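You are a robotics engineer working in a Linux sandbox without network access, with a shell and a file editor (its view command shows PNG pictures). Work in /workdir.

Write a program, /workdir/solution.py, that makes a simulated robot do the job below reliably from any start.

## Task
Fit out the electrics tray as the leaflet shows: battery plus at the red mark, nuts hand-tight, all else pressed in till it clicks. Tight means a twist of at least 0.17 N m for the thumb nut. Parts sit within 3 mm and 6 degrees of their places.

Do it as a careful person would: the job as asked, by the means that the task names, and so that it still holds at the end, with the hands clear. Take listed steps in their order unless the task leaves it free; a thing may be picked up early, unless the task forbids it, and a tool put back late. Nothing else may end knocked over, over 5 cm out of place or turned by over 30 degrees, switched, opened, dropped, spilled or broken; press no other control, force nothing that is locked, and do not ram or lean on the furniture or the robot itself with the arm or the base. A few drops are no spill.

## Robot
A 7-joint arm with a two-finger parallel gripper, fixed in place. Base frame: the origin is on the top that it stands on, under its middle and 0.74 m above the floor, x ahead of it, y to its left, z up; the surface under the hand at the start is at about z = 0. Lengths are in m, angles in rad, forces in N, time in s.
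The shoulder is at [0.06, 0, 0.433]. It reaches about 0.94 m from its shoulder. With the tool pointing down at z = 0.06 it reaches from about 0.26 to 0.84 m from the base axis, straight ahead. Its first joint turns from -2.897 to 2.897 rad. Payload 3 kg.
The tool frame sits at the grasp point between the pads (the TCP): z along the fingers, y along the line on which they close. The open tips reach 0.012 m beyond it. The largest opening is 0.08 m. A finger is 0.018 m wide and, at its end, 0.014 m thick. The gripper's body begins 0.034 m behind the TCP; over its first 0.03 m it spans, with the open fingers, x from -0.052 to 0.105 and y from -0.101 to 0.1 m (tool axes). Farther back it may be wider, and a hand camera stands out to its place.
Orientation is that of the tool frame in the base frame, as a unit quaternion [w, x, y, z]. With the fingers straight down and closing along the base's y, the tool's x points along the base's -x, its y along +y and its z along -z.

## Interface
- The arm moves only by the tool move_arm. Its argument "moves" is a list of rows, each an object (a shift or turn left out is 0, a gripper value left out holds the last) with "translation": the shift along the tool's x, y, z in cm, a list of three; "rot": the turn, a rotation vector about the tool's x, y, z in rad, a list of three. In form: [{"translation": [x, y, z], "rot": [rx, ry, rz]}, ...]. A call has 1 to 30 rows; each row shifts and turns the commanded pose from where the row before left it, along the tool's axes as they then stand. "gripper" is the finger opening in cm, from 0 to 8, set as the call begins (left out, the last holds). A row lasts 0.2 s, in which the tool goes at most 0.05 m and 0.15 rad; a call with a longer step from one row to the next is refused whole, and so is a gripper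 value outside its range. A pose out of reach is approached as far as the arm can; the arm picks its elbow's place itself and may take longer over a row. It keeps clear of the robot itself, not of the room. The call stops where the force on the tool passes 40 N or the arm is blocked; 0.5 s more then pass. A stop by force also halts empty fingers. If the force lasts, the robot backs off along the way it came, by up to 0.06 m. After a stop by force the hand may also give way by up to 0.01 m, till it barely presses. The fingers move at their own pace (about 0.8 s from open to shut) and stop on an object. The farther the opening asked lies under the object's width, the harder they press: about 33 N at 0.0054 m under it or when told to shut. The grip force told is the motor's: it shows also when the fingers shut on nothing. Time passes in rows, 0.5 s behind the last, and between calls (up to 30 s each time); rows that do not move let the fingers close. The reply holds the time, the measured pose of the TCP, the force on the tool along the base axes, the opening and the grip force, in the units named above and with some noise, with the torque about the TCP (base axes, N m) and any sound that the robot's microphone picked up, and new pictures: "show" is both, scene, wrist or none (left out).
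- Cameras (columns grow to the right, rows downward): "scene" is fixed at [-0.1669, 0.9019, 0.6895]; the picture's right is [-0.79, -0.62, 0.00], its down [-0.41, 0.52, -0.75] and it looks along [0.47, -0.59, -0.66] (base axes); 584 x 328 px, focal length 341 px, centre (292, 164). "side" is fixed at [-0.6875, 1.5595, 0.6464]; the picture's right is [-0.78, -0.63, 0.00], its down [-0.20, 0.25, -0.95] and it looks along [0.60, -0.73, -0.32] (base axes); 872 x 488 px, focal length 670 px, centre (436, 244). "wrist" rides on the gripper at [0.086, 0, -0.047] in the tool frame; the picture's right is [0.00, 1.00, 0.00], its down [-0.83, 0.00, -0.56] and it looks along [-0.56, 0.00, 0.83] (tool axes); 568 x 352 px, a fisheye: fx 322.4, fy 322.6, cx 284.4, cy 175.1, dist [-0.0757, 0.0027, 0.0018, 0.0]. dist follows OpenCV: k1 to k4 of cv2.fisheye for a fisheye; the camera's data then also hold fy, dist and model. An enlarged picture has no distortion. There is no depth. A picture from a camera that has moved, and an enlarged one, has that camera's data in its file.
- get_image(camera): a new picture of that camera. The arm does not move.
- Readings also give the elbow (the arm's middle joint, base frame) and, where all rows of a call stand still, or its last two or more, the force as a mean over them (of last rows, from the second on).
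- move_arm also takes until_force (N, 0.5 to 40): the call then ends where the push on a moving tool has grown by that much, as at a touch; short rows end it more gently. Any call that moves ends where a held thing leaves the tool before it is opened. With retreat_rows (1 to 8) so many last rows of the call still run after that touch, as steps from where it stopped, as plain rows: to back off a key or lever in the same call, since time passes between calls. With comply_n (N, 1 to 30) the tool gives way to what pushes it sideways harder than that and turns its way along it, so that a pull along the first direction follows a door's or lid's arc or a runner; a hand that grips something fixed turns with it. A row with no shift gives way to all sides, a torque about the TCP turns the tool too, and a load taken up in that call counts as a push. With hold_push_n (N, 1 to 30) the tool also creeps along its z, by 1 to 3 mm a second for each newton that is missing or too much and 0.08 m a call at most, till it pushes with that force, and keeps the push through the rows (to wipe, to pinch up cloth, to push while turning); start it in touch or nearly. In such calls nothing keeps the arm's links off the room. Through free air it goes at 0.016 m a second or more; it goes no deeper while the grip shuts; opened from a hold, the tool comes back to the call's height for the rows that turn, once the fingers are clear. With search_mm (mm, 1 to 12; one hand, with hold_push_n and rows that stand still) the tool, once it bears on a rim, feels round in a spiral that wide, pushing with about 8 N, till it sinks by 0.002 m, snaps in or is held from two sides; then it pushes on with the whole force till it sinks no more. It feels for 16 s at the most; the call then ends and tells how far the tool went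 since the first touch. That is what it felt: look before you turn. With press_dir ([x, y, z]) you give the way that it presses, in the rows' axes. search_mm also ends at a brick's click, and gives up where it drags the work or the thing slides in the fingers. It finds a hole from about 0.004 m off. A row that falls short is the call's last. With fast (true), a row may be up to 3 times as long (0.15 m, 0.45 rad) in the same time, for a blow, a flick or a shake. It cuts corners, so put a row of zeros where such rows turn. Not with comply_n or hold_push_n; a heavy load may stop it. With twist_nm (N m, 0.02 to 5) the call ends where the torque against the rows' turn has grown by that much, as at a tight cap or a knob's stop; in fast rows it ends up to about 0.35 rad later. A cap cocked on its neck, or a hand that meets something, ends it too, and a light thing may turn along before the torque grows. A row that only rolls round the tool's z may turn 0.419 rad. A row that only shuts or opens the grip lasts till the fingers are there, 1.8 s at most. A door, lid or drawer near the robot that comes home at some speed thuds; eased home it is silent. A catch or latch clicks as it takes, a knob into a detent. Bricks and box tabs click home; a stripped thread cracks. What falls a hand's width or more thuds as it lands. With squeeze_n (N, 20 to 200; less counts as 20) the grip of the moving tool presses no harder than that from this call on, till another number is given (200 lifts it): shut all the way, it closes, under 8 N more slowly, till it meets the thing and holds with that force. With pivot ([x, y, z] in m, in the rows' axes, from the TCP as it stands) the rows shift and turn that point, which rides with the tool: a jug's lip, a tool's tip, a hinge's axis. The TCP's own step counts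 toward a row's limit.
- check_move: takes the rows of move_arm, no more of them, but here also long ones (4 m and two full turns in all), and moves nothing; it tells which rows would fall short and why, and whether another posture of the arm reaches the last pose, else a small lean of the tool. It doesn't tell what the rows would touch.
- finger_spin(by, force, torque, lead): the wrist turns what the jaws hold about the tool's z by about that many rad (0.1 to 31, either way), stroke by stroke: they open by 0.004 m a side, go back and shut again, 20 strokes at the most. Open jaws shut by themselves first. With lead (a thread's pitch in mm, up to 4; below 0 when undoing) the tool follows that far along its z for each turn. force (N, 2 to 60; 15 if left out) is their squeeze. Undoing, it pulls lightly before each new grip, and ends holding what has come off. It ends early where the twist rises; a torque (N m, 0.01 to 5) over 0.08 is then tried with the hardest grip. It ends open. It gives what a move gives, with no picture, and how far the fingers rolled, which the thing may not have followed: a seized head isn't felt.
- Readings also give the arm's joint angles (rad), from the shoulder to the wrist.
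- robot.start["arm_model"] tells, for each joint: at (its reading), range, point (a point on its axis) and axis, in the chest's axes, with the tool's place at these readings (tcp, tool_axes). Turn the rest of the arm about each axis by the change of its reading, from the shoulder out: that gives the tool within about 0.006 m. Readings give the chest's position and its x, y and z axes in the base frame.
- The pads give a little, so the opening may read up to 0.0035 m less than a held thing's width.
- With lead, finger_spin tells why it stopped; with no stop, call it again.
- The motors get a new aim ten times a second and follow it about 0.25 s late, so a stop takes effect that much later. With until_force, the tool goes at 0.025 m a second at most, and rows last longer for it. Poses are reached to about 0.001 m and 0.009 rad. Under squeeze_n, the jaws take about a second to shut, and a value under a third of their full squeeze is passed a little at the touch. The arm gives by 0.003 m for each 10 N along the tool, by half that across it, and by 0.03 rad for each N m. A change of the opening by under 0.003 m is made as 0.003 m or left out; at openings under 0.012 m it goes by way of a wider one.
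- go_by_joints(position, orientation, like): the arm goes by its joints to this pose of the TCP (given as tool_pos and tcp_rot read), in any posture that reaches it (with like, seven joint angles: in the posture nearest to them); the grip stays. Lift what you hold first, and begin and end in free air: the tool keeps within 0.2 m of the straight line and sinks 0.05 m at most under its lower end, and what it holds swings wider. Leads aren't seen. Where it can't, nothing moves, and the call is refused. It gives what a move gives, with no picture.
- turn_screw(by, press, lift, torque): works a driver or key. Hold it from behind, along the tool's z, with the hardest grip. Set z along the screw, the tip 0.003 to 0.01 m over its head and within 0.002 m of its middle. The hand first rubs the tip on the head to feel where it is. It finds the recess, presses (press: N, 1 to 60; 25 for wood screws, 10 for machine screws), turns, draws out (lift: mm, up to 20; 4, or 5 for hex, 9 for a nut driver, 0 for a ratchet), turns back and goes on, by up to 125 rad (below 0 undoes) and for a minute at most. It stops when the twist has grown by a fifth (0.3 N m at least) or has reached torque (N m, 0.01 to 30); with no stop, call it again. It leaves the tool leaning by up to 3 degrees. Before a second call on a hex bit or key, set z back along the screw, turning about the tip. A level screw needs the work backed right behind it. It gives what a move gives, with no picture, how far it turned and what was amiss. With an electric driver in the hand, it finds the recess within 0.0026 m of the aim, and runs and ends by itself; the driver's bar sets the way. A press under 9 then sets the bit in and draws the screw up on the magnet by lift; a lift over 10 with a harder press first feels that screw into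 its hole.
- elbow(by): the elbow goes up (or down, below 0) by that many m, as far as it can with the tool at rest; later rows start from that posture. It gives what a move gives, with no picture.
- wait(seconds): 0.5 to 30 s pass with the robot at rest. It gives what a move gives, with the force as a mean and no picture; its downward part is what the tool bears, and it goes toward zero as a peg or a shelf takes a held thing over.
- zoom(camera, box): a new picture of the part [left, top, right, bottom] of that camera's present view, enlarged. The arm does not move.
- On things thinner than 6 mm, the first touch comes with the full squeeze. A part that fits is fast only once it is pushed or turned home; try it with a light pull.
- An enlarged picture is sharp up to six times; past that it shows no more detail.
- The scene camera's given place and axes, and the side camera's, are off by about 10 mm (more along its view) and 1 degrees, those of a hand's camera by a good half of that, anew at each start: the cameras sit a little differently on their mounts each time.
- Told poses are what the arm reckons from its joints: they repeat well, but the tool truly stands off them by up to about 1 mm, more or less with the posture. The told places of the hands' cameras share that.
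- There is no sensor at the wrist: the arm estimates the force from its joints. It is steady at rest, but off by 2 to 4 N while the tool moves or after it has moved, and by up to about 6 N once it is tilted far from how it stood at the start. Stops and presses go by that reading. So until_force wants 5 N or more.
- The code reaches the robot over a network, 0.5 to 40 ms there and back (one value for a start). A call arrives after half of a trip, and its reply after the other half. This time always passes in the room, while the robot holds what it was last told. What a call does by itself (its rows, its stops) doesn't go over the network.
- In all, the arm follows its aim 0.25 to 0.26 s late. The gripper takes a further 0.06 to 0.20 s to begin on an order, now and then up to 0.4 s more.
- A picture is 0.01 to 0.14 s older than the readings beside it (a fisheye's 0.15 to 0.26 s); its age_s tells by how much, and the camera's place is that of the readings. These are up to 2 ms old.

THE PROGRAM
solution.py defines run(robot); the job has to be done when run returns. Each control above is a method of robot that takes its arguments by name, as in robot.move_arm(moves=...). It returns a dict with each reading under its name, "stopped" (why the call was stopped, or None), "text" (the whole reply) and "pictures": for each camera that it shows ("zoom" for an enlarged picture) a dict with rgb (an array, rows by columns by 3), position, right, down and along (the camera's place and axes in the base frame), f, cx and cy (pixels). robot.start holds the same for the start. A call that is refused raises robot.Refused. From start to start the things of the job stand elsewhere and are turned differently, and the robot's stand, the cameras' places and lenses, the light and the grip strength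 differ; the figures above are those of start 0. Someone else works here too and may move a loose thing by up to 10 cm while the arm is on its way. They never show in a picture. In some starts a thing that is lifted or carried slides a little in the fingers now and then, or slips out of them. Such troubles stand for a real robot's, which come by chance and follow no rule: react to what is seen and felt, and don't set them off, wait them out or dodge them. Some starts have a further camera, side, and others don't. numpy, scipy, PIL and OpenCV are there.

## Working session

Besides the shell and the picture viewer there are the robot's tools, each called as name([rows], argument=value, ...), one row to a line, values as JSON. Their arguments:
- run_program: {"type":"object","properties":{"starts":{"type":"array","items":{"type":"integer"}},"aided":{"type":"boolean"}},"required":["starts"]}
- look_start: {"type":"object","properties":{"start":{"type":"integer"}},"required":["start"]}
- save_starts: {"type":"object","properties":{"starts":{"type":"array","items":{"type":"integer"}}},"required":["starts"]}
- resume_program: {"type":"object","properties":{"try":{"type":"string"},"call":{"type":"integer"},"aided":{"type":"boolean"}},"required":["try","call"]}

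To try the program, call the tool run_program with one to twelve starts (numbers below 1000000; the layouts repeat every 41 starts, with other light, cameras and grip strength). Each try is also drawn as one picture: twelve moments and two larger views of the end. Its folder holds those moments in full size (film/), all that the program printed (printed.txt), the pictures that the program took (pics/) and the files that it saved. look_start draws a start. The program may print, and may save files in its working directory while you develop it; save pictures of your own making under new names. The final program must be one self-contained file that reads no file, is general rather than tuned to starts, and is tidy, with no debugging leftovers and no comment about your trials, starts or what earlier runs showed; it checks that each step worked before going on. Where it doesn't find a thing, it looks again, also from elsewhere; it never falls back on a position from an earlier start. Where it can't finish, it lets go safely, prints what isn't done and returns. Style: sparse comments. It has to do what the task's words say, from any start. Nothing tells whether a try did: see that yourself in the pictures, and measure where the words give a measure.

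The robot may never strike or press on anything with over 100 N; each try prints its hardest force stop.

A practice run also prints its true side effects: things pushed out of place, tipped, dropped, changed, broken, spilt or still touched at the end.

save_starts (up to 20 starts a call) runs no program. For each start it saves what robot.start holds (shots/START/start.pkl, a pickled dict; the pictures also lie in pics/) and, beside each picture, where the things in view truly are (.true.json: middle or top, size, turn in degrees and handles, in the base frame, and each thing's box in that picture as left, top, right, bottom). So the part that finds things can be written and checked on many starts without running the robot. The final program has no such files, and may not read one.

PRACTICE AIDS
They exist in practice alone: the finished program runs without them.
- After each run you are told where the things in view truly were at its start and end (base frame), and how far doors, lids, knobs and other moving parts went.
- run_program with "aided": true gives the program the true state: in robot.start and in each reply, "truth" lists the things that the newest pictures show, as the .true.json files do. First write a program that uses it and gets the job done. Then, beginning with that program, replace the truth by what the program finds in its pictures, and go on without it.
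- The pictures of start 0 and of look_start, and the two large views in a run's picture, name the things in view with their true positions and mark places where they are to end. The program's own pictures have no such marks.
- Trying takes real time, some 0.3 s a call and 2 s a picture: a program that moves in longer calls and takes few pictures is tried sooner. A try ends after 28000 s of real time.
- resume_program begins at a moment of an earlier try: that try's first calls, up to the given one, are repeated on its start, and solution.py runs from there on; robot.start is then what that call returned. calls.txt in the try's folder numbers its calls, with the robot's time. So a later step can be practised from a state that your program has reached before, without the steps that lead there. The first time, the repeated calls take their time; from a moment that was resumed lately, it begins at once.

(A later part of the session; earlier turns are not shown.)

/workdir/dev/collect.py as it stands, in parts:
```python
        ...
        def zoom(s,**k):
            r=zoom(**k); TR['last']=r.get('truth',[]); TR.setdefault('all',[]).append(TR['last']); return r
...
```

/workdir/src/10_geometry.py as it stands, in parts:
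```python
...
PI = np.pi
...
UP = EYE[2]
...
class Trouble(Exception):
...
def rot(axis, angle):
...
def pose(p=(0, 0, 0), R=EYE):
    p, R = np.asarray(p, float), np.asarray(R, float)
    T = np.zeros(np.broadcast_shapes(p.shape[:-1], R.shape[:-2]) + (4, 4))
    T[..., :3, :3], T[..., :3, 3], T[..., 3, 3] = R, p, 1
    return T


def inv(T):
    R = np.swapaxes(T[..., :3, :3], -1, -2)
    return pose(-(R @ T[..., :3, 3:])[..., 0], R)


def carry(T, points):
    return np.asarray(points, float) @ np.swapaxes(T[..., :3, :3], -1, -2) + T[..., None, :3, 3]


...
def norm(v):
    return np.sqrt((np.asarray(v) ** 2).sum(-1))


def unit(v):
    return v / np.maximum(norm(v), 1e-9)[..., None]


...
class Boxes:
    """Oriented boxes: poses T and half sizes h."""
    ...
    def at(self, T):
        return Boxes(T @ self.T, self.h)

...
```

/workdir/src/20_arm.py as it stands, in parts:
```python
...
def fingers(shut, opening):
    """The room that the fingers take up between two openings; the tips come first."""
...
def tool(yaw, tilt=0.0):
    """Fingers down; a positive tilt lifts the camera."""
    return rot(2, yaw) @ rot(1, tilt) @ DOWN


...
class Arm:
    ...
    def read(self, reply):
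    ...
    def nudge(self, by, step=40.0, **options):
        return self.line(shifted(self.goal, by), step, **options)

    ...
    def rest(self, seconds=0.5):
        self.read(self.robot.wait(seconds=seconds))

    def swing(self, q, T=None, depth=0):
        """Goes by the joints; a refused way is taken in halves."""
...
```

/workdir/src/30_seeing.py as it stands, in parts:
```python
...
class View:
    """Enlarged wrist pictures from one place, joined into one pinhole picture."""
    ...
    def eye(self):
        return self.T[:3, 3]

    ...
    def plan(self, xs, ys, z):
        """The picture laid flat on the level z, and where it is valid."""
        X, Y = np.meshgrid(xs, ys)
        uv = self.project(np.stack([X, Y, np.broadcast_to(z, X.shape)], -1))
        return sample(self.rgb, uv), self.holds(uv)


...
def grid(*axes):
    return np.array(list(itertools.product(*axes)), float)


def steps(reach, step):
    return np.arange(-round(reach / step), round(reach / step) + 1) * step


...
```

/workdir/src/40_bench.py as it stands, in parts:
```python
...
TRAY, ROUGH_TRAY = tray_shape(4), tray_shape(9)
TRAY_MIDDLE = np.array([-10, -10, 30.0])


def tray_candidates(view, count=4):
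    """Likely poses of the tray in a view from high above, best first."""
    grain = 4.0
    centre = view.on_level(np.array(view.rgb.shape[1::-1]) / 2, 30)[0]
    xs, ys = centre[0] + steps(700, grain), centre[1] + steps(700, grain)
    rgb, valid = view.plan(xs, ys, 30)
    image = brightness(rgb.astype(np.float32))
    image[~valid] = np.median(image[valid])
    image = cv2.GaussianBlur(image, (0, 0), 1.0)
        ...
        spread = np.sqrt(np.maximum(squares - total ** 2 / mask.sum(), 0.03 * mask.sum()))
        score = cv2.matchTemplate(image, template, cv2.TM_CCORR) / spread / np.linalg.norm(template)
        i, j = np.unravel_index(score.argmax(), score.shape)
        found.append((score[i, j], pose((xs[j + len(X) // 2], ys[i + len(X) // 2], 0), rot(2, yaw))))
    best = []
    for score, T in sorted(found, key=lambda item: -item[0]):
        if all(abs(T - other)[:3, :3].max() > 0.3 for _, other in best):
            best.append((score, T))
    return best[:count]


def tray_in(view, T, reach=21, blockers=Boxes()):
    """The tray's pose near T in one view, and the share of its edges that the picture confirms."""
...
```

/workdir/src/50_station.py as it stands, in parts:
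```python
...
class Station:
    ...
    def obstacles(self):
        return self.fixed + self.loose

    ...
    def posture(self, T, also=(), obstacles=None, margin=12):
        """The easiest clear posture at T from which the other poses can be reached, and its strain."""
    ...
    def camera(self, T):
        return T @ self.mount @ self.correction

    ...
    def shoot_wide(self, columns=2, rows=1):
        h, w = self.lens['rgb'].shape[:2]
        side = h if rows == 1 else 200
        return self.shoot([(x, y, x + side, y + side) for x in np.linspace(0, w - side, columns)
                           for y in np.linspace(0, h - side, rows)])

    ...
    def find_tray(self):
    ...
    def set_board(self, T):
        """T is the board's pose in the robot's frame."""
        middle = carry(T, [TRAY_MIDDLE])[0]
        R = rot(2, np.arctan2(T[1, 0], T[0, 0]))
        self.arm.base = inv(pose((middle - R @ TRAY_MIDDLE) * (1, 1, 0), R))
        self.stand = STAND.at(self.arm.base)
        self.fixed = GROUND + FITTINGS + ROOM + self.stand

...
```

```bash
cd /workdir && cat src/50_station.py dev/collect.py dev/build.sh; ls runs/026_start3 runs/026_start3/pics | head -60
```

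```text
# ---------------------------------------------------------------- moving about and looking

class Station:
    """The arm and its camera at the bench."""

    def __init__(self, robot):
        self.robot = robot
        self.arm = Arm(robot)
        self.joints = self.arm.joints
        self.lens = robot.start['pictures']['wrist']
        self.mount = inv(self.arm.told) @ View([self.lens], None, 0).mount
        self.correction = np.eye(4)
        self.fixed = STAND
        self.loose = Boxes()
        self.load = Boxes()

    def obstacles(self):
        return self.fixed + self.loose

    def arm_clearance(self, q, obstacles=None):
        centres, radii = self.joints.balls(q)
        obstacles = self.obstacles() if obstacles is None else obstacles
        return (obstacles.distance(carry(self.arm.base, centres)).min(-1) - radii).min(-1)

    def posture(self, T, also=(), obstacles=None, margin=12):
        """The easiest clear posture at T from which the other poses can be reached, and its strain."""
        to_base = inv(self.arm.base)
        q = self.joints.postures(to_base @ T)
        strain = self.joints.strain(q)
        for _ in range(5):
            if not len(q) or strain.min() > 3:
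                break
            best = strain.argmin()
            way = [q[best]]
            for other in also:
                way.append(self.joints.follow(way[-1], to_base @ other))
                if way[-1] is None or self.joints.slack(way[-1]) < 0.04:
                    break
            else:
                if self.arm_clearance(np.array(way), obstacles).min() > margin:
                    return way[-1], float(self.joints.strain(np.array(way)).max())
            keep = abs(q - q[best]).max(1) > 0.35
            q, strain = q[keep], strain[keep]
        return None, np.inf

    def way_is_clear(self, a, b, margin):
        q = a + np.linspace(0, 1, 6 + int(12 * abs(b - a).max()))[:, None] * (b - a)
        T = self.arm.base @ self.joints.forward(q)
        movers = fingers(self.arm.width, self.arm.width) + HAND + self.load
        gaps = clearance(movers, T, self.obstacles(), margin).min(1)
        links = self.arm_clearance(q)
        p = T[:, :3, 3]
        ends = np.minimum(gaps[0] + 0.15 * norm(p - p[0]), gaps[-1] + 0.15 * norm(p - p[-1]))
        return bool((gaps >= np.minimum(ends, margin) - 0.5).all() and links.min() >= min(links[0], links[-1], margin) - 3)

    def raised(self, q, height):
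        T = self.arm.base @ self.joints.forward(q)
        if T[2, 3] >= height:
            return q
        outward = unit((T[:3, 3] - self.arm.base[:3, 3]) * (1, 1, 0))
        for out in (0, 50, 110, -60):
            up = self.joints.follow(q, inv(self.arm.base) @ shifted(T, UP * (height - T[2, 3]) + outward * out))
            if up is not None and self.joints.slack(up) > 0.02:
                return up
        return q

    def travel(self, T, q=None):
        """Goes through free air to T, as low as is safe."""
        q = self.posture(T)[0] if q is None else q
        if q is None:
            raise Trouble('a place is out of reach')
        here = self.arm.q
        for height in (0, 110, 150, 190, 240, 300, 380):
            a, b = self.raised(here, height), self.raised(q, height)
            between = self.raised((a + b) / 2, height)
            for stops in ([], [between], [a], [b], [a, b], [a, between, b]):
                way = [here] + [s for s in stops if s is not here and s is not q] + [q]
                if all(self.way_is_clear(u, v, 22) for u, v in zip(way, way[1:])):
                    for stop in way[1:-1]:
                        self.arm.swing(stop)
                    return self.arm.swing(q, T)
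        raise Trouble('no clear way to a place')

    def camera(self, T):
        return T @ self.mount @ self.correction

    def lens_pixel(self, points):
        p = carry(inv(self.camera(self.arm.T)), points)
        theta = np.arctan2(norm(p[:, :2]), p[:, 2])
        radius = theta * (1 + self.lens['dist'][0] * theta ** 2) * self.lens['f']
        return unit(p[:, :2]) * radius[:, None] + (self.lens['cx'], self.lens['cy'])

    def shoot(self, boxes):
        self.arm.rest()
        pictures = [self.robot.zoom(camera='wrist', box=[int(v) for v in box])['pictures']['zoom'] for box in boxes]
        return self.register(View(pictures, self.arm.told, self.arm.width))

    def register(self, view):
        view.T = self.arm.base @ view.mount @ self.correction
        view.blockers = fingers(view.opening, view.opening).at(self.arm.base @ view.told)
        return view

    def shoot_wide(self, columns=2, rows=1):
        h, w = self.lens['rgb'].shape[:2]
        side = h if rows == 1 else 200
        return self.shoot([(x, y, x + side, y + side) for x in np.linspace(0, w - side, columns)
                           for y in np.linspace(0, h - side, rows)])

    def shoot_at(self, points):
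        size = np.array(self.lens['rgb'].shape[1::-1])
        uv = self.lens_pixel(points)
        half = np.clip(np.ptp(uv, axis=0).max() / 2 + 4, 45, size[1] / 2)
        middle = np.clip((uv.min(0) + uv.max(0)) / 2, half, size - half)
        return self.shoot([np.r_[middle - half, middle + half]])

    def viewpoint(self, target, distance, bearing, slant=0.55, freedom=0.8):
        """A clear pose from which the camera sees the target from about this bearing and slant."""
        options = grid(steps(freedom, 0.2), (0, -0.2, 0.2), (0, 0.25, 0.5, -0.25), (1, 1.25, 1.55, 2))
        turn, lower, tilt, far = options.T
        R = tool(bearing + turn + PI, tilt + np.minimum(0.6 - slant - lower, 0).clip(-0.3) * (slant > 0.7))
        sight = (rot(2, bearing + turn) @ rot(1, slant + lower))[:, :, 2]
        eyes = target + sight * (distance * far)[:, None]
        T = pose(eyes - R @ self.mount[:3, 3], R)
        off_axis = angle_between(-sight, R @ self.mount[:3, 2])
        cost = abs(turn) + 1.5 * abs(lower) + 0.8 * abs(tilt) + 1.5 * (far - 1) + 9 * (off_axis > 0.36)
        obstacles = self.obstacles()
        movers = fingers(self.arm.width, self.arm.width) + HAND + self.load
        cost += 9 * (clearance(movers, T, obstacles, 25).min(1) < 25)
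        cost += 2 * obstacles.hide(target + sight * 22, eyes)
        best = (8, None, None)
        for i in np.argsort(cost):
            if cost[i] >= best[0]:
                break
            q, strain = self.posture(T[i], margin=25)
            best = min(best, (cost[i] + strain, T[i], q), key=lambda item: item[0])
        if best[1] is None:
            raise Trouble('no place to look from')
        return best[1:]

    def find_tray(self):
        arm = self.arm
        if arm.T[2, 3] < 330:
            arm.nudge(UP * (330 - arm.T[2, 3]))
        for azimuth in (0.2, -0.6, 0.9, -1.4, 1.6):
            T = pose(rot(2, azimuth) @ (390, 0, 400), tool(azimuth, 0.45))
            arm.swing(self.posture(T)[0], T)
            view = self.shoot_wide()
            results = [tray_in(view, T, 9) for _, T in tray_candidates(view)]
            T, share = max(results, key=lambda item: item[1])
            if share > 0.3:
                return self.set_board(T)
        raise Trouble('the tray was not found')

    def set_board(self, T):
        """T is the board's pose in the robot's frame."""
        middle = carry(T, [TRAY_MIDDLE])[0]
        R = rot(2, np.arctan2(T[1, 0], T[0, 0]))
        self.arm.base = inv(pose((middle - R @ TRAY_MIDDLE) * (1, 1, 0), R))
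        self.stand = STAND.at(self.arm.base)
        self.fixed = GROUND + FITTINGS + ROOM + self.stand

    def calibrate(self):
        """Finds the camera's true place on the hand, and the tray's, from views all round the tray."""
        views, trays = [], []
        for bearing in (-PI / 2, PI, PI / 2, 0, 2.4, -0.8, 0.8, -2.4):
            if len(views) == 4:
                break
            try:
                self.travel(*self.viewpoint(TRAY_MIDDLE, 270, bearing, 0.45, 0.4))
            except Trouble:
                continue
            view = self.shoot_wide()
            T, share = tray_in(view, np.eye(4))
            if share > 0.4:
                views.append(view)
                trays.append(inv(view.T) @ T)
        if len(views) < 3:
            raise Trouble('the tray could not be measured')
        mounts = self.arm.base @ np.array([view.mount for view in views])
        zero = np.zeros(3)

        def board(x):
            return pose((x[6], x[7], 0), rot(2, x[8]))

        def place(x):
            return inv(mounts @ moved(np.eye(4), x, zero)) @ board(x)

        spread = np.array([6, 6, 12, 0.015, 0.015, 0.015, 30, 30, 0.1])
        probes = TRAY_MIDDLE + grid((-90, 90), (-50, 50), [0])
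        x = np.zeros(9)
        for _ in range(3):
            miss = [carry(place(x + d), probes).ravel() for d in np.r_[[0 * x], np.diag(spread * 1e-3)]]
            J, r = np.transpose(miss[1:] - miss[0]) * 1e3, miss[0] - carry(np.array(trays), probes).ravel()
            x += np.linalg.solve(J.T @ J + np.eye(9), -J.T @ r - x / spread) * spread
        patches = [Patch(view, TRAY_MIDDLE, 170, brightness, 0.3) for view in views]
        x = align(TRAY, patches, place, spread, (1.5, 1, 0.7), x)
        self.correction = moved(np.eye(4), x, zero)
        self.set_board(inv(self.arm.base) @ board(x))
        return [self.register(view) for view in views]


import pickle,time
def keep(name,obj): pickle.dump(obj,open(name+'.pkl','wb'))
def pack(v):
    d=dict(v.__dict__); d['rgb']=cv2.imencode('.png',v.rgb)[1]; d['valid']=cv2.imencode('.png',v.valid)[1]; d.pop('blockers'); return d
def run(robot):
    t0=time.time(); TR={}
    zoom=robot.zoom
    class R:
        def __getattr__(s,k): return getattr(robot,k)
        def zoom(s,**k):
            r=zoom(**k); TR['last']=r.get('truth',[]); TR.setdefault('all',[]).append(TR['last']); return r
    S=Station(R()); out=dict(views=[],tags=[],truth=[])
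    shoot=S.shoot; tag=['find']
    def rec(b):
        TR['all']=[]; v=shoot(b); out['views'].append(v); out['tags'].append(tag[0]); out['truth'].append(TR['all']); return v
    S.shoot=rec
    try:
        S.find_tray(); print('tray',inv(S.arm.base)[:3,3].round(1),round(time.time()-t0))
        S.loose=Boxes.span((-500,500),(-200,230),(0,110))
        tag[0]='cal'; S.calibrate(); B=inv(S.arm.base)
        print('cal',B[:3,3].round(1),np.degrees(np.arctan2(B[1,0],B[0,0])).round(2),S.correction[:3,3].round(1),spin_of(S.correction[:3,:3]).round(4),round(time.time()-t0))
        tag[0]='survey'
        for x,b in ((-300,0),(-300,PI),(0,PI),(0,0),(300,PI),(300,0)):
            S.travel(*S.viewpoint(np.array([x,20,10.]),400,b,0.45,0.8)); S.shoot_wide(3,2)
    finally:
        out['views']=[pack(v) for v in out['views']]; out['base']=S.arm.base; out['corr']=S.correction; out['start']={k:v for k,v in robot.start.items() if k!='pictures'}
        keep('data',out); print('time',round(time.time()-t0))
#!/bin/bash
# build.sh [extra files]: src/*.py + extras -> solution.py
cd /workdir; cat src/[0-9]*.py "$@" > solution.py; python3 -c "import ast;ast.parse(open('solution.py').read())"
runs/026_start3:
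calls.txt
data.pkl
film
film.png
pics
printed.txt
solution.py

runs/026_start3/pics:
000_scene.json
000_scene.png
000_side.json
000_side.png
000_wrist.json
000_wrist.png
004_zoom.json
004_zoom.png
005_zoom.json
005_zoom.png
009_zoom.json
009_zoom.png
010_zoom.json
010_zoom.png
014_zoom.json
014_zoom.png
015_zoom.json
015_zoom.png
019_zoom.json
019_zoom.png
020_zoom.json
020_zoom.png
024_zoom.json
024_zoom.png
025_zoom.json
025_zoom.png
```

```bash
cd /workdir && cat > dev/off.py <<'EOF'
# offline helpers: exec the src, unpack views
import pickle, glob, time, sys
import numpy as np, cv2
def load_src():
    code=''.join(open(f).read() for f in sorted(glob.glob('/workdir/src/[0-9]*.py')))
    open('/workdir/dev/_all.py','w').write(code)
load_src()
sys.path.insert(0,'/workdir/dev')
from _all import *
import _all
def unpack(d):
    v=View.__new__(View); v.__dict__.update(d)
    v.rgb=cv2.imdecode(d['rgb'],1); v.valid=cv2.imdecode(d['valid'],0); v.blockers=Boxes(); return v
def load(path):
    D=pickle.load(open(path+'/data.pkl','rb')); D['views']=[unpack(v) for v in D['views']]; return D
def save(name,rgb): cv2.imwrite('/workdir/viz/'+name+'.png',np.ascontiguousarray(np.clip(rgb,0,255).astype(np.uint8)[...,::-1]))
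EOF
cat > dev/t8.py <<'EOF'
from off import *
D=load('/workdir/runs/026_start3')
ims=[]
for v in D['views']:
    print(v.rgb.shape,v.f,v.c,v.eye)
    ims.append(cv2.resize(v.rgb,None,fx=0.5,fy=0.5,interpolation=cv2.INTER_AREA))
save('a',np.vstack(ims[:3]))
for v in D['views']:
    t=time.time(); C=tray_candidates(v); t1=time.time()-t
    for s,T in C:
        t=time.time()
        T2,sh=tray_in(v,T,9)
        print(round(s,2),T[:2,3].round(),np.degrees(np.arctan2(T[1,0],T[0,0])).round(),'->',T2[:3,3].round(1),round(sh,2),round(t1,2),round(time.time()-t,2))
    print()
EOF
cd dev && python3 t8.py
```

```text
(568, 568, 3) 132.4 [283.3 283.3] [326.1  65.8 479.6]
(568, 568, 3) 132.4 [283.3 283.3] [ 273.7 -189.2  479.5]
(568, 568, 3) 132.4 [283.3 283.3] [206.2 260.4 479.7]
(568, 568, 3) 132.4 [283.3 283.3] [  54.9 -328.6  479.6]
(568, 568, 3) 132.4 [283.3 283.3] [-11.2 331.9 479.6]
0.62 [285. 376.] -90.0 -> [287.9 379.6   2.2] 0.25 0.56 0.06
0.41 [733.  72.] 102.0 -> [731.9  82.5   3.1] 0.04 0.56 0.05
0.39 [ 673. -308.] -39.0 -> [ 666.1 -320.5   -5.3] 0.03 0.56 0.05
0.38 [569. -20.] 0.0 -> [581.7 -22.8  -4. ] 0.03 0.56 0.06

0.46 [ 37. 189.] 0.0 -> [ 17.5 206.9  -8.1] 0.03 0.49 0.1
0.43 [773. 213.] 36.0 -> [763.6 220.3  -2.8] 0.03 0.49 0.07
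0.4 [ 497. -659.] 108.0 -> [ 498.  -664.7   -7.2] 0.02 0.49 0.06
0.4 [ 429. -603.] -30.0 -> [ 440.1 -600.8    3.6] 0.03 0.49 0.06

0.72 [280. 380.] -90.0 -> [280.4 380.2   3.2] 0.28 0.51 0.05
0.45 [276. 808.] 180.0 -> [264.1 818.1  -4.4] 0.02 0.51 0.06
0.43 [128. 108.] 132.0 -> [118.7 116.8   1. ] 0.04 0.51 0.06
0.42 [ 160. -192.] -162.0 -> [ 151.1 -183.1    7.1] 0.03 0.51 0.08

0.46 [ 282. -658.] -81.0 -> [ 291.9 -676.2   -9.6] 0.04 0.5 0.05
0.41 [  22. -458.] 171.0 -> [  31.6 -446.6   11.5] 0.06 0.5 0.05
0.4 [-122. -734.] -60.0 -> [-119.8 -743.7   -1.2] 0.04 0.5 0.05
0.38 [ 66. -58.] -99.0 -> [ 76.5 -49.2  -3.6] 0.05 0.5 0.06

0.69 [270. 377.] -90.0 -> [273.  377.9  -0.9] 0.25 0.49 0.06
0.41 [-114.  121.] 36.0 -> [-120.7  121.     2.3] 0.03 0.49 0.06
0.41 [-82. 129.] 12.0 -> [-88.2 145.6   4.4] 0.04 0.49 0.06
0.4 [-306.  793.] -135.0 -> [-307.7  796.3    4. ] 0.02 0.49 0.06
```

View /workdir/viz/a.png

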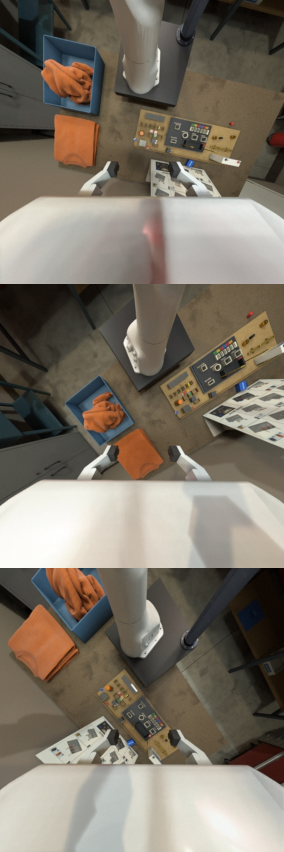

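```bash
cd /workdir && cat runs/026_start3/pics/004_zoom.json; echo; cat runs/026_start3/pics/005_zoom.json; echo; head -c 1500 runs/026_start3/calls.txt; cat runs/026_start3/pics/000_wrist.json
```

```text
{"position": [0.3261, 0.0658, 0.4796], "right": [-0.2011, 0.9796, -0.0038], "down": [0.969, 0.1994, 0.1459], "along": [0.1436, 0.0257, -0.9893], "f": 132.4, "cx": 283.8, "cy": 283.8, "age_s": 0.173}
{"position": [0.3261, 0.0658, 0.4796], "right": [-0.2011, 0.9796, -0.0038], "down": [0.969, 0.1994, 0.1459], "along": [0.1436, 0.0257, -0.9893], "f": 132.4, "cx": 283.8, "cy": 283.8, "age_s": 0.18}
1 1.0 s move_arm
2 2.8 s go_by_joints
3 3.9 s wait
4 3.9 s zoom
5 3.9 s zoom
6 6.7 s go_by_joints
7 7.8 s wait
8 7.8 s zoom
9 7.8 s zoom
10 11.9 s go_by_joints
11 12.9 s wait
12 12.9 s zoom
13 12.9 s zoom
14 18.4 s go_by_joints
15 19.4 s wait
16 19.4 s zoom
17 19.5 s zoom
18 25.9 s go_by_joints
19 26.9 s wait
20 27.0 s zoom
21 27.0 s zoom
{"position": [0.2251, 0.3016, 0.3006], "right": [0.0011, 1.0, -0.0018], "down": [0.8272, 0.0001, 0.5618], "along": [0.5619, -0.0022, -0.8272], "f": 322.4, "cx": 284.4, "cy": 175.1, "fy": 322.6, "dist": [-0.0757, 0.0027, 0.0018, 0.0], "model": "fisheye", "age_s": 0.173}
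```

```bash
cd /workdir && cat > solution.py <<'EOF'
def run(robot):
    for box in ([0,0,352,352],[108,0,460,352],[134,26,434,326],[0,0,300,300],[0,26,300,326],[0,0,250,250],[0,50,250,300],[0,0,200,200],[184,0,384,200],[184,76,384,276],[0,76,200,276],[50,76,250,276],[368,152,568,352],[0,0,100,100],[234,126,334,226],[134,126,434,226],[234,26,334,326],[0,0,568,352],[100,0,468,230],[254,146,314,206],[264,156,304,196]):
        try:
            r=robot.zoom(camera='wrist',box=box); p=r['pictures']['zoom']
            print(box,p['rgb'].shape,p['f'],p['cx'],p['cy'],'x %.2f..%.2f y %.2f..%.2f'%(-p['cx']/p['f'],(p['rgb'].shape[1]-p['cx'])/p['f'],-p['cy']/p['f'],(p['rgb'].shape[0]-p['cy'])/p['f']))
        except robot.Refused as e: print(box,e)
    print(r['text'])
EOF
```

```text
(no output)
```

run_program(starts=[3])

```text
start 3: the program ran to its end; ended at 1 s after 21 calls; force stops 0; side effects: none; picture: runs/027_start3/film.png
truly, at the start (base frame, m): scooter battery middle [0.395, 0.645, 0.056], turned -90.0 degrees; hold-down bar middle [0.325, 0.645, 0.022], turned -90.0 degrees; five amp fuse middle [0.308, 0.155, 0.012], turned -11.0 degrees; ten amp fuse middle [0.307, 0.126, 0.012], turned -97.0 degrees; fifteen amp fuse middle [0.388, 0.024, 0.012], turned -83.0 degrees; ten amp fuse middle [0.426, 0.125, 0.012], turned 14.0 degrees; twenty amp fuse middle [0.275, 0.169, 0.018], turned -90.0 degrees; thirty amp fuse middle [0.332, 0.159, 0.012], turned 176.0 degrees; thumb nut middle [0.23, 0.694, 0.017], turned 175.0 degrees; thumb nut middle [0.261, 0.571, 0.017], turned -142.0 degrees; terminal cap middle [0.142, 0.66, 0.008], turned 25.0 degrees; terminal cap middle [0.253, 0.616, 0.017], turned 60.0 degrees; square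 relay middle [0.417, 0.278, 0.021], turned -8.0 degrees; square relay middle [0.372, 0.157, 0.021], turned -6.0 degrees; ignition unit middle [0.482, 0.467, 0.012], turned -11.0 degrees; finned regulator middle [0.4, 0.08, 0.028], turned -90.0 degrees
truly, at the end (base frame, m): scooter battery middle [0.395, 0.645, 0.056], turned -90.0 degrees; hold-down bar middle [0.325, 0.645, 0.022], turned -90.0 degrees; five amp fuse middle [0.308, 0.155, 0.012], turned -11.0 degrees; ten amp fuse middle [0.307, 0.126, 0.012], turned -97.0 degrees; fifteen amp fuse middle [0.388, 0.024, 0.012], turned -83.0 degrees; ten amp fuse middle [0.426, 0.125, 0.012], turned 14.0 degrees; twenty amp fuse middle [0.275, 0.169, 0.018], turned -90.0 degrees; thirty amp fuse middle [0.332, 0.159, 0.012], turned 176.0 degrees; thumb nut middle [0.23, 0.694, 0.017], turned 175.0 degrees; thumb nut middle [0.261, 0.571, 0.017], turned -142.0 degrees; terminal cap middle [0.142, 0.66, 0.008], turned 25.0 degrees; terminal cap middle [0.253, 0.616, 0.017], turned 60.0 degrees; square relay middle [0.417, 0.278, 0.021], turned -8.0 degrees; square relay middle [0.372, 0.157, 0.021], turned -6.0 degrees; ignition unit middle [0.482, 0.467, 0.012], turned -11.0 degrees; finned regulator middle [0.4, 0.08, 0.028], turned -90.0 degrees
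[0, 0, 352, 352] (568, 568, 3) 132.4 283.8 283.8 x -2.14..2.15 y -2.14..2.15
[108, 0, 460, 352] (568, 568, 3) 380.9 284.6 281.7 x -0.75..0.74 y -0.74..0.75
[134, 26, 434, 326] (568, 568, 3) 494.7 284.7 281.7 x -0.58..0.57 y -0.57..0.58
[0, 0, 300, 300] (568, 568, 3) 200.4 429.5 429.5 x -2.14..0.69 y -2.14..0.69
[0, 26, 300, 326] (568, 568, 3) 320.0 545.4 281.3 x -1.70..0.07 y -0.88..0.90
[0, 0, 250, 250] (568, 568, 3) 225.1 482.5 482.5 x -2.14..0.38 y -2.14..0.38
[0, 50, 250, 300] (568, 568, 3) 387.4 609.3 284.0 x -1.57..-0.11 y -0.73..0.73
[0, 0, 200, 200] (568, 568, 3) 250.7 537.4 537.4 x -2.14..0.12 y -2.14..0.12
[184, 0, 384, 200] (568, 568, 3) 760.8 285.0 501.8 x -0.37..0.37 y -0.66..0.09
[184, 76, 384, 276] (568, 568, 3) 840.8 284.9 281.2 x -0.34..0.34 y -0.33..0.34
[0, 76, 200, 276] (568, 568, 3) 462.6 692.5 281.2 x -1.50..-0.27 y -0.61..0.62
[50, 76, 250, 276] (568, 568, 3) 627.8 635.1 281.1 x -1.01..-0.11 y -0.45..0.46
[368, 152, 568, 352] (568, 568, 3) 251.8 27.9 27.9 x -0.11..2.14 y -0.11..2.14
[0, 0, 100, 100] (568, 568, 3) 304.4 652.6 652.6 x -2.14..-0.28 y -2.14..-0.28
[234, 126, 334, 226] (568, 568, 3) 1795.7 286.2 278.6 x -0.16..0.16 y -0.16..0.16
[134, 126, 434, 226] (568, 568, 3) 548.0 284.8 282.0 x -0.52..0.52 y -0.51..0.52
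[234, 26, 334, 326] (568, 568, 3) 548.7 284.5 281.7 x -0.52..0.52 y -0.51..0.52
[0, 0, 568, 352] (568, 568, 3) 132.4 283.8 283.8 x -2.14..2.15 y -2.14..2.15
[100, 0, 468, 230] (568, 568, 3) 359.0 284.7 382.8 x -0.79..0.79 y -1.07..0.52
[254, 146, 314, 206] (568, 568, 3) 2118.9 286.6 277.6 x -0.14..0.13 y -0.13..0.14
[264, 156, 304, 196] (568, 568, 3) 2118.9 286.6 278.1 x -0.14..0.13 y -0.13..0.14
6.57 times; it has an f, cx and cy of its own
```

```bash
cd /workdir && python3 - <<'EOF'
import re
s=open('src/50_station.py').read()
a=s.index("    def lens_pixel"); b=s.index("    def viewpoint")
s=s[:a]+'''    def zoom(self, boxes):
        self.arm.rest()
        pictures = [self.robot.zoom(camera='wrist', box=box)['pictures']['zoom'] for box in boxes]
        return self.register(View(pictures, self.arm.told, self.arm.width))

    def register(self, view):
        view.T = self.arm.base @ view.mount @ self.correction
        view.blockers = fingers(view.opening, view.opening).at(self.arm.base @ view.told)
        return view

    def shoot(self, points, grain=0.5):
        """A view that takes in the points, with pixels of at most about grain mm."""
        p = carry(inv(self.camera(self.arm.T)), points)
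        xy = np.clip(p[:, :2] / np.maximum(p[:, 2:], 10), (-0.7, -0.58), (0.7, 0.5))
        lo, extent = xy.min(0), np.maximum(np.ptp(xy, axis=0), 0.05)
        counts = np.ceil(extent / (540 * grain / max(p[:, 2].mean(), 40)))
        half = max(0.525 * (extent / counts).max(), 0.14)
        boxes = []
        for tile in grid(*map(range, counts.astype(int))):
            corners = lo + extent * (tile + 0.5) / counts + half * grid((-1, 1), (-1, 1))
            theta = np.arctan(norm(corners))
            radius = theta * (1 + self.lens['dist'][0] * theta ** 2) * self.lens['f']
            uv = unit(corners) * radius[:, None] + (self.lens['cx'], self.lens['cy'])
            u, v = np.clip(uv, 0, self.lens['rgb'].shape[1::-1]).round().T
            boxes.append([int(u[:2].max()), int(v[::2].max()), int(u[2:].min()), int(v[1::2].min())])
        return self.zoom(boxes)

'''+s[b:]
a=s.index("    def find_tray"); b=s.index("    def set_board")
s=s[:a]+'''    def find_tray(self):
        def overlook(azimuth):
            T = pose(rot(2, azimuth) @ (390, 0, 400), tool(azimuth, 0.45))
            self.arm.swing(self.posture(T)[0], T)

        if self.arm.T[2, 3] < 330:
            self.arm.nudge(UP * (330 - self.arm.T[2, 3]))
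        for azimuth in (0.2, 0.9, -0.6, -1.4, 1.6):
            overlook(azimuth)
            for T in tray_candidates(self.zoom([[0, 0, *self.lens['rgb'].shape[1::-1]]])):
                if 250 < norm(T[:2, 3]) < 700 and T[0, 3] > 0:
                    overlook(np.arctan2(T[1, 3], T[0, 3]))
                    T, share = tray_in(self.shoot(carry(T, TRAY_CORNERS), 1), T)
                    if share > 0.4:
                        return self.set_board(T)
        raise Trouble('the tray was not found')

'''+s[b:]
s=s.replace("view = self.shoot_wide()\n            T, share = tray_in(view, np.eye(4))","view = self.shoot(TRAY_CORNERS, 0.5)\n            T, share = tray_in(view, np.eye(4))")
open('src/50_station.py','w').write(s)
s=open('src/40_bench.py').read()
s=s.replace("TRAY_MIDDLE = np.array([-10, -10, 30.0])","TRAY_MIDDLE = np.array([-10, -10, 30.0])\nTRAY_CORNERS = np.array(list(itertools.product((-140, 130), (-95, 80), [30.0])))")
s=s.replace("def tray_candidates(view, count=4)","def tray_candidates(view, count=2)").replace("    return best[:count]","    return [T for _, T in best[:count]]")
open('src/40_bench.py','w').write(s)
s=open('dev/collect.py').read()
s=s.replace("shoot=S.shoot;","shoot=S.zoom;").replace("S.shoot=rec","S.zoom=rec")
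s=s.replace("S.shoot_wide(3,2)","S.shoot(grid((x-190,x+190),(-215,245),[10]),0.55)")
open('dev/collect.py','w').write(s)
EOF
dev/build.sh dev/collect.py
```

```text
(no output)
```

run_program(starts=[3,17], aided=true)

```text
start 3: the program ran to its end; ended at 59 s after 53 calls; force stops 0; side effects: none; picture: runs/028_start3/film.png
truly, at the start (base frame, m): scooter battery middle [0.395, 0.645, 0.056], turned -90.0 degrees; hold-down bar middle [0.325, 0.645, 0.022], turned -90.0 degrees; five amp fuse middle [0.308, 0.155, 0.012], turned -11.0 degrees; ten amp fuse middle [0.307, 0.126, 0.012], turned -97.0 degrees; fifteen amp fuse middle [0.388, 0.024, 0.012], turned -83.0 degrees; ten amp fuse middle [0.426, 0.125, 0.012], turned 14.0 degrees; twenty amp fuse middle [0.275, 0.169, 0.018], turned -90.0 degrees; thirty amp fuse middle [0.332, 0.159, 0.012], turned 176.0 degrees; thumb nut middle [0.23, 0.694, 0.017], turned 175.0 degrees; thumb nut middle [0.261, 0.571, 0.017], turned -142.0 degrees; terminal cap middle [0.142, 0.66, 0.008], turned 25.0 degrees; terminal cap middle [0.253, 0.616, 0.017], turned 60.0 degrees; square relay middle [0.417, 0.278, 0.021], turned -8.0 degrees; square relay middle [0.372, 0.157, 0.021], turned -6.0 degrees; ignition unit middle [0.482, 0.467, 0.012], turned -11.0 degrees; finned regulator middle [0.4, 0.08, 0.028], turned -90.0 degrees
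truly, at the end (base frame, m): scooter battery middle [0.395, 0.645, 0.056], turned -90.0 degrees; hold-down bar middle [0.325, 0.645, 0.022], turned -90.0 degrees; five amp fuse middle [0.308, 0.155, 0.012], turned -11.0 degrees; ten amp fuse middle [0.307, 0.126, 0.012], turned -97.0 degrees; fifteen amp fuse middle [0.388, 0.024, 0.012], turned -83.0 degrees; ten amp fuse middle [0.426, 0.125, 0.012], turned 14.0 degrees; twenty amp fuse middle [0.275, 0.169, 0.018], turned -90.0 degrees; thirty amp fuse middle [0.332, 0.159, 0.012], turned 176.0 degrees; thumb nut middle [0.23, 0.694, 0.017], turned 175.0 degrees; thumb nut middle [0.261, 0.571, 0.017], turned -142.0 degrees; terminal cap middle [0.142, 0.66, 0.008], turned 25.0 degrees; terminal cap middle [0.253, 0.616, 0.017], turned 60.0 degrees; square relay middle [0.417, 0.278, 0.021], turned -8.0 degrees; square relay middle [0.372, 0.157, 0.021], turned -6.0 degrees; ignition unit middle [0.482, 0.467, 0.012], turned -11.0 degrees; finned regulator middle [0.4, 0.08, 0.028], turned -90.0 degrees
tray [281.4 382.1  -0. ] 10
cal [283.8 378.4  -0. ] -90.28 [-1.5  3.1 -9.4] [ 0.008  -0.0071 -0.001 ] 36
time 79

start 17: the program ran to its end; ended at 65 s after 55 calls; force stops 0; side effects: none; picture: runs/028_start17/film.png
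truly, at the start (base frame, m): scooter battery middle [0.645, -0.345, 0.056], turned 180.0 degrees; hold-down bar middle [0.645, -0.275, 0.022], turned 180.0 degrees; five amp fuse middle [0.098, -0.434, 0.003], turned 175.0 degrees; ten amp fuse middle [0.025, -0.238, 0.012], turned 174.0 degrees; fifteen amp fuse middle [0.01, -0.333, 0.003], turned -43.0 degrees; ten amp fuse middle [0.139, -0.347, 0.012], turned 158.0 degrees; twenty amp fuse middle [0.169, -0.225, 0.018], turned 180.0 degrees; thirty amp fuse middle [0.076, -0.225, 0.018], turned 180.0 degrees; thumb nut middle [0.733, -0.179, 0.017], turned 7.0 degrees; thumb nut middle [0.621, -0.187, 0.017], turned 88.0 degrees; terminal cap middle [0.794, -0.181, 0.008], turned 12.0 degrees; terminal cap middle [0.563, -0.143, 0.017], turned -94.0 degrees; square relay middle [0.191, -0.417, 0.012], turned -107.0 degrees; square relay middle [0.125, -0.285, 0.028], turned 180.0 degrees; ignition unit middle [0.393, -0.433, 0.012], turned -131.0 degrees; finned regulator middle [0.08, -0.35, 0.028], turned 180.0 degrees
truly, at the end (base frame, m): scooter battery middle [0.645, -0.345, 0.056], turned 180.0 degrees; hold-down bar middle [0.645, -0.275, 0.022], turned 180.0 degrees; five amp fuse middle [0.098, -0.434, 0.003], turned 175.0 degrees; ten amp fuse middle [0.025, -0.238, 0.012], turned 174.0 degrees; fifteen amp fuse middle [0.01, -0.333, 0.003], turned -43.0 degrees; ten amp fuse middle [0.139, -0.347, 0.012], turned 158.0 degrees; twenty amp fuse middle [0.169, -0.225, 0.018], turned 180.0 degrees; thirty amp fuse middle [0.076, -0.225, 0.018], turned 180.0 degrees; thumb nut middle [0.733, -0.179, 0.017], turned 7.0 degrees; thumb nut middle [0.621, -0.187, 0.017], turned 88.0 degrees;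 terminal cap middle [0.794, -0.181, 0.008], turned 12.0 degrees; terminal cap middle [0.563, -0.143, 0.017], turned -94.0 degrees; square relay middle [0.191, -0.417, 0.012], turned -107.0 degrees; square relay middle [0.125, -0.285, 0.028], turned 180.0 degrees; ignition unit middle [0.393, -0.433, 0.012], turned -131.0 degrees; finned regulator middle [0.08, -0.35, 0.028], turned 180.0 degrees
tray [ 378.3 -231.4   -0. ] 14
cal [ 377.9 -235.1   -0. ] 179.91 [-0.5 -6.2  0.9] [-0.0178 -0.0085 -0.0006] 39
time 90
```

```bash
cd /workdir && cat > dev/t8.py <<'EOF'
from off import *
D=load('/workdir/runs/028_start17')
for v,t in zip(D['views'],D['tags']):
    print(t,v.rgb.shape,round(v.f),v.c.round(),v.eye.round())
vs=[v for v,t in zip(D['views'],D['tags']) if t=='survey']
save('a',vs[4].rgb)
xs=np.arange(-480,480,0.6); ys=np.arange(250,-230,-0.6)
out=np.zeros((2,len(ys),len(xs),3))
for k,v in enumerate(vs):
    rgb,ok=v.plan(xs,ys,9)
    X=np.meshgrid(xs,ys)[0]
    x=(-300,-300,0,0,300,300)[k]; j=(0,1,1,0,1,0)[k]
    m=ok&(abs(X-x)<(150 if x==0 else 400))&((abs(X)>=150) if x else True)
    out[j][m]=rgb[m]
save('b',np.vstack(out))
EOF
cd dev && python3 t8.py
```

```text
find (568, 568, 3) 132 [283. 283.] [325.  66. 480.]
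find (568, 568, 3) 791 [274. 228.] [ 283. -175.  480.]
cal (568, 1112, 3) 877 [574. 459.] [  -8. -134.  269.]
cal (568, 568, 3) 585 [274. 261.] [-131.  -14.  270.]
cal (568, 1105, 3) 862 [527. 470.] [ -9. 107. 269.]
cal (568, 568, 3) 582 [294. 396.] [112. -13. 268.]
survey (856, 1108, 3) 776 [553. 571.] [-121.   20.  366.]
survey (853, 1108, 3) 775 [553. 572.] [-475.   19.  366.]
survey (568, 1105, 3) 833 [552. 135.] [-178.   19.  368.]
survey (856, 1108, 3) 776 [553. 571.] [178.  21. 366.]
survey (879, 1109, 3) 900 [553. 637.] [ 81.  20. 456.]
survey (882, 1106, 3) 896 [528. 642.] [523.  20. 456.]
```

View /workdir/viz/a.png

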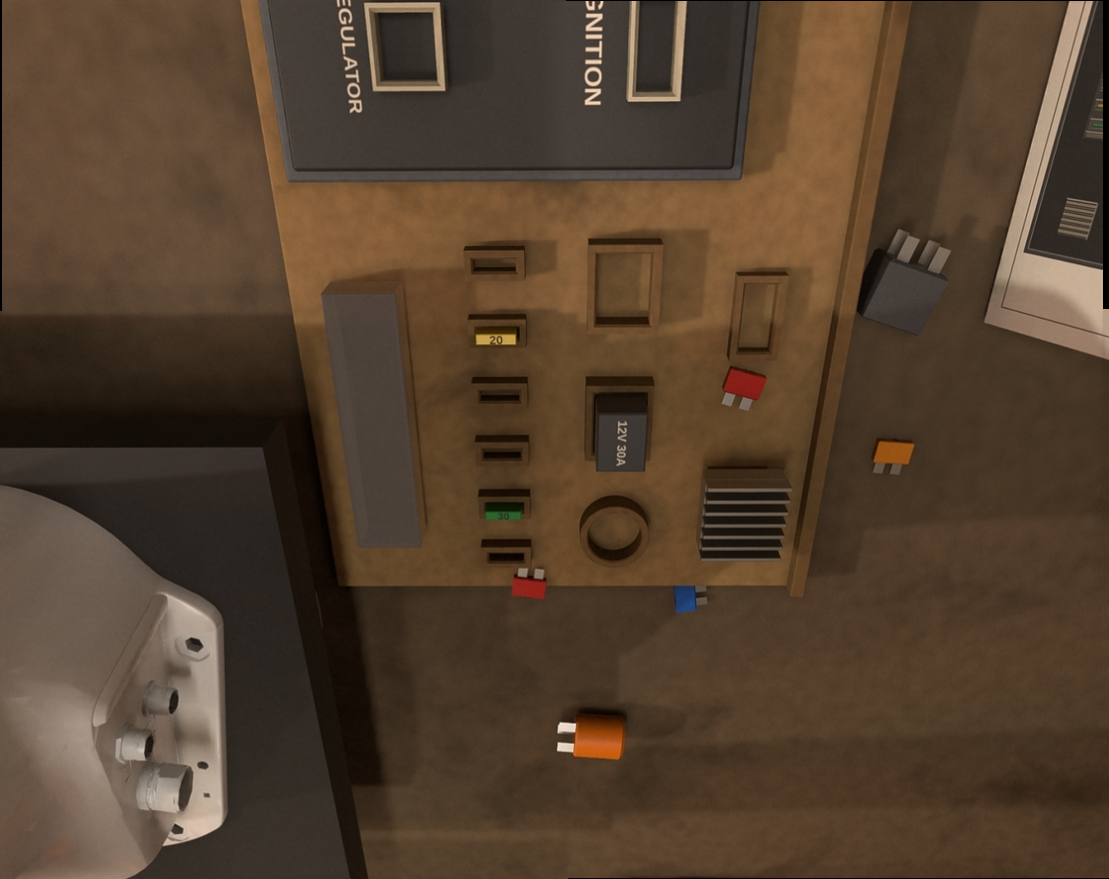

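View /workdir/viz/b.png

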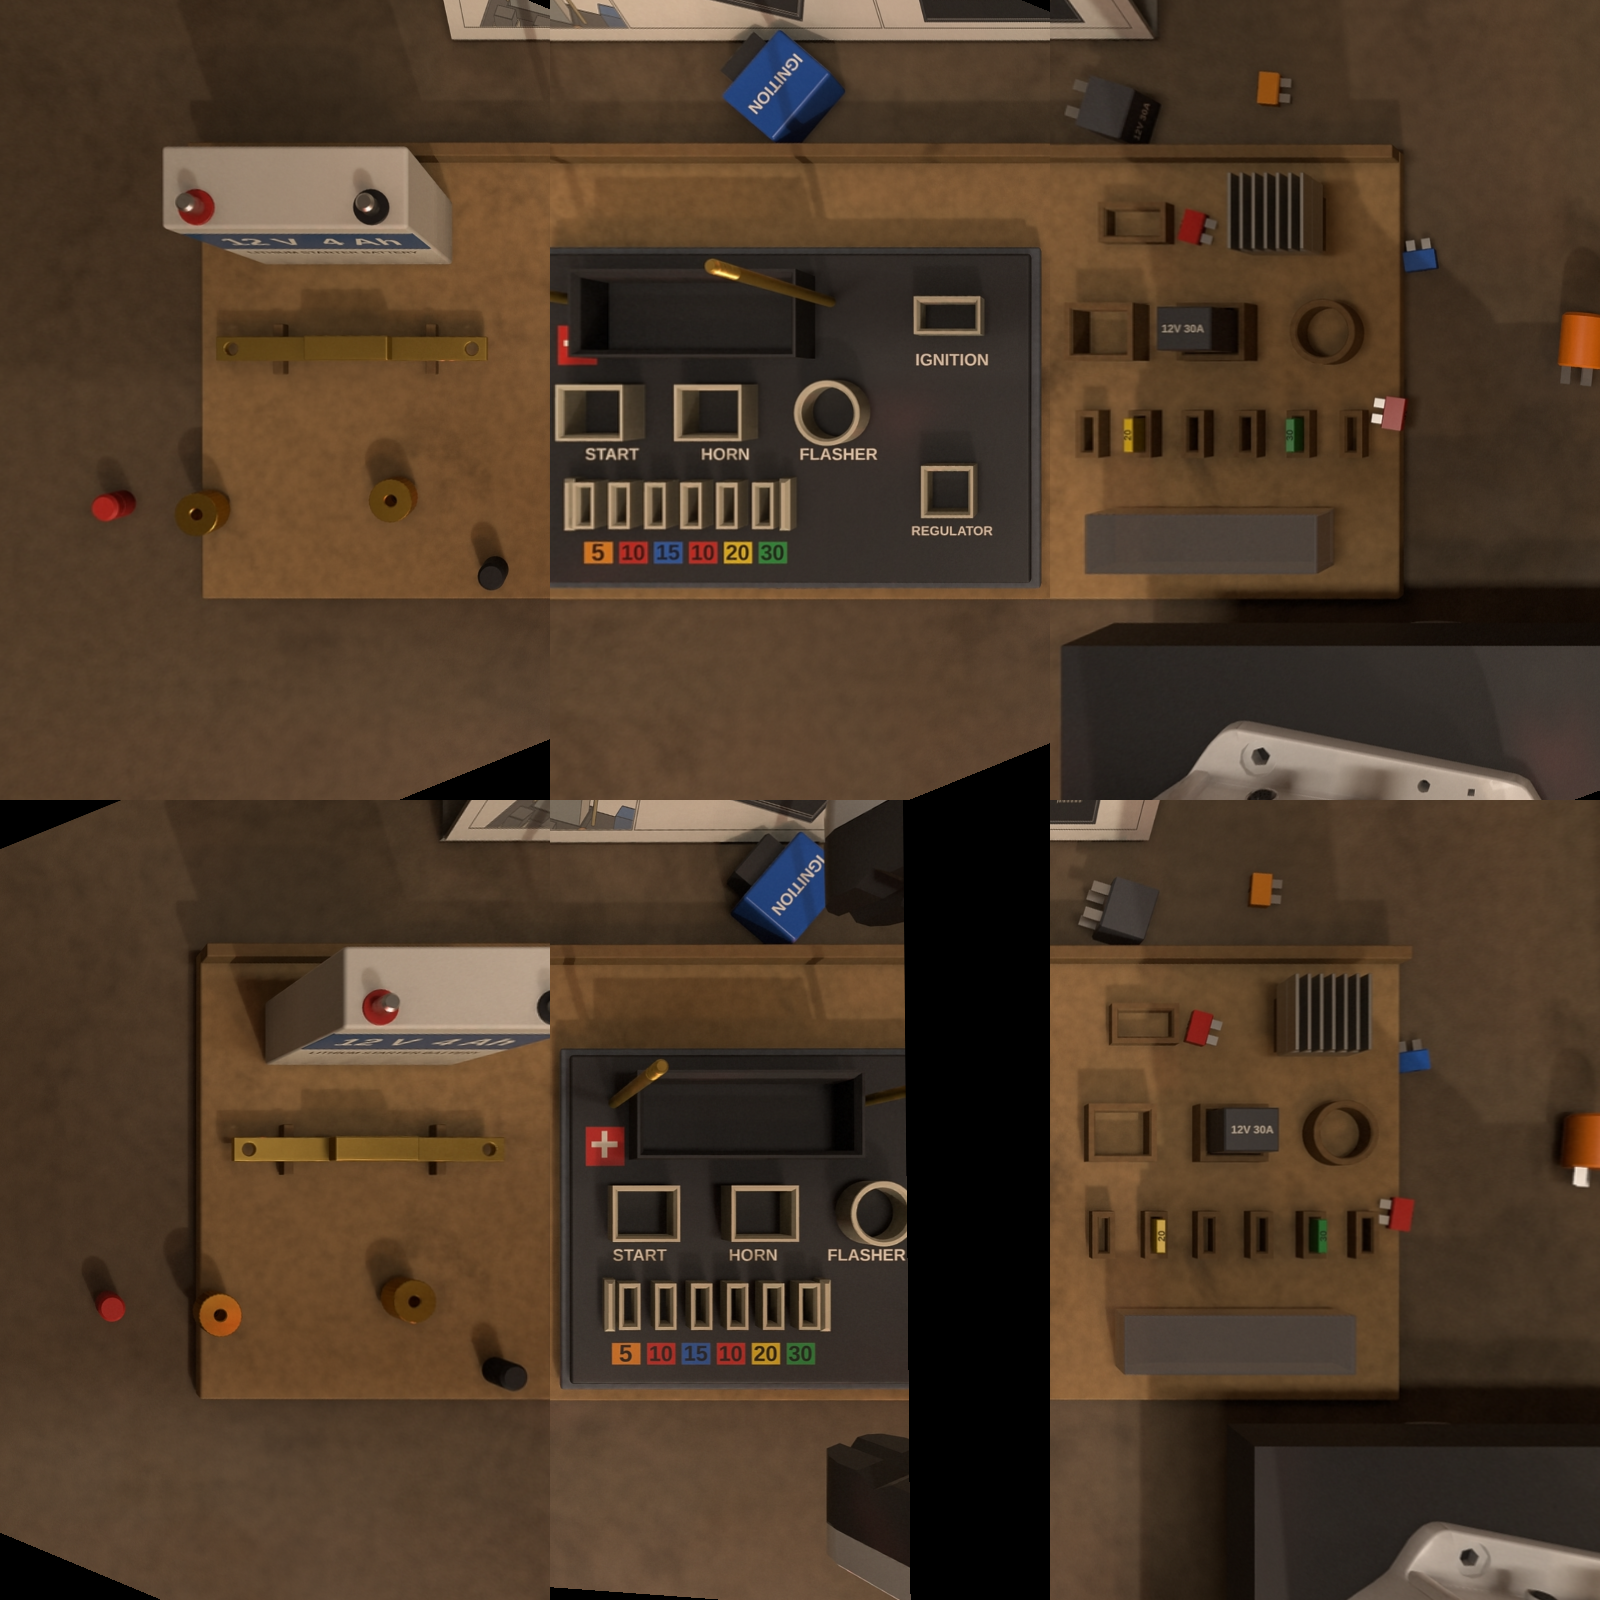

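```bash
cd /workdir && python3 - <<'EOF'
s=open('src/50_station.py').read()
old=s[s.index("        options = grid(steps(freedom"):s.index("        obstacles = self.obstacles()\n        movers")]
new='''        turn, lower, above, far = grid(steps(freedom, 0.2), (0, -0.15, 0.2), (0.15, 0, 0.3), (1, 1.25, 1.55, 2)).T
        R = tool(bearing + turn + PI, 0.6 - slant - lower - above)
        sight = (rot(2, bearing + turn) @ rot(1, slant + lower))[:, :, 2]
        eyes = target + sight * (distance * far)[:, None]
        T = pose(eyes - R @ self.mount[:3, 3], R)
        cost = abs(turn) + 1.5 * abs(lower) + 2 * abs(above - 0.15) + 1.5 * (far - 1)
'''
s=s.replace(old,new)
open('src/50_station.py','w').write(s)
s=open('dev/collect.py').read()
s=s.replace("((-300,0),(-300,PI),(0,PI),(0,0),(300,PI),(300,0))","((-330,0),(-330,PI),(0,PI),(0,0),(330,PI),(330,0))")
s=s.replace("grid((x-190,x+190),(-215,245),[10]),0.55","grid((x-200,x+200),(-230,245),[10]),0.55")
open('dev/collect.py','w').write(s)
EOF
dev/build.sh dev/collect.py; python3 - <<'EOF'
import sys; sys.path.insert(0,'/workdir/dev')
from off import *
for tilt in (0,0.3):
    R=tool(PI,tilt); print(R@np.array([-.56,0,.83]), R@np.array([86,0,-47]))
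EOF
```

```text
[-5.60000000e-01  6.85802208e-17 -8.30000000e-01] [ 8.60000000e+01 -1.05319625e-14  4.70000000e+01]
[-2.89706662e-01  3.54788337e-17 -9.58420602e-01] [ 6.82694884e+01 -8.36060104e-15  7.03155528e+01]
```

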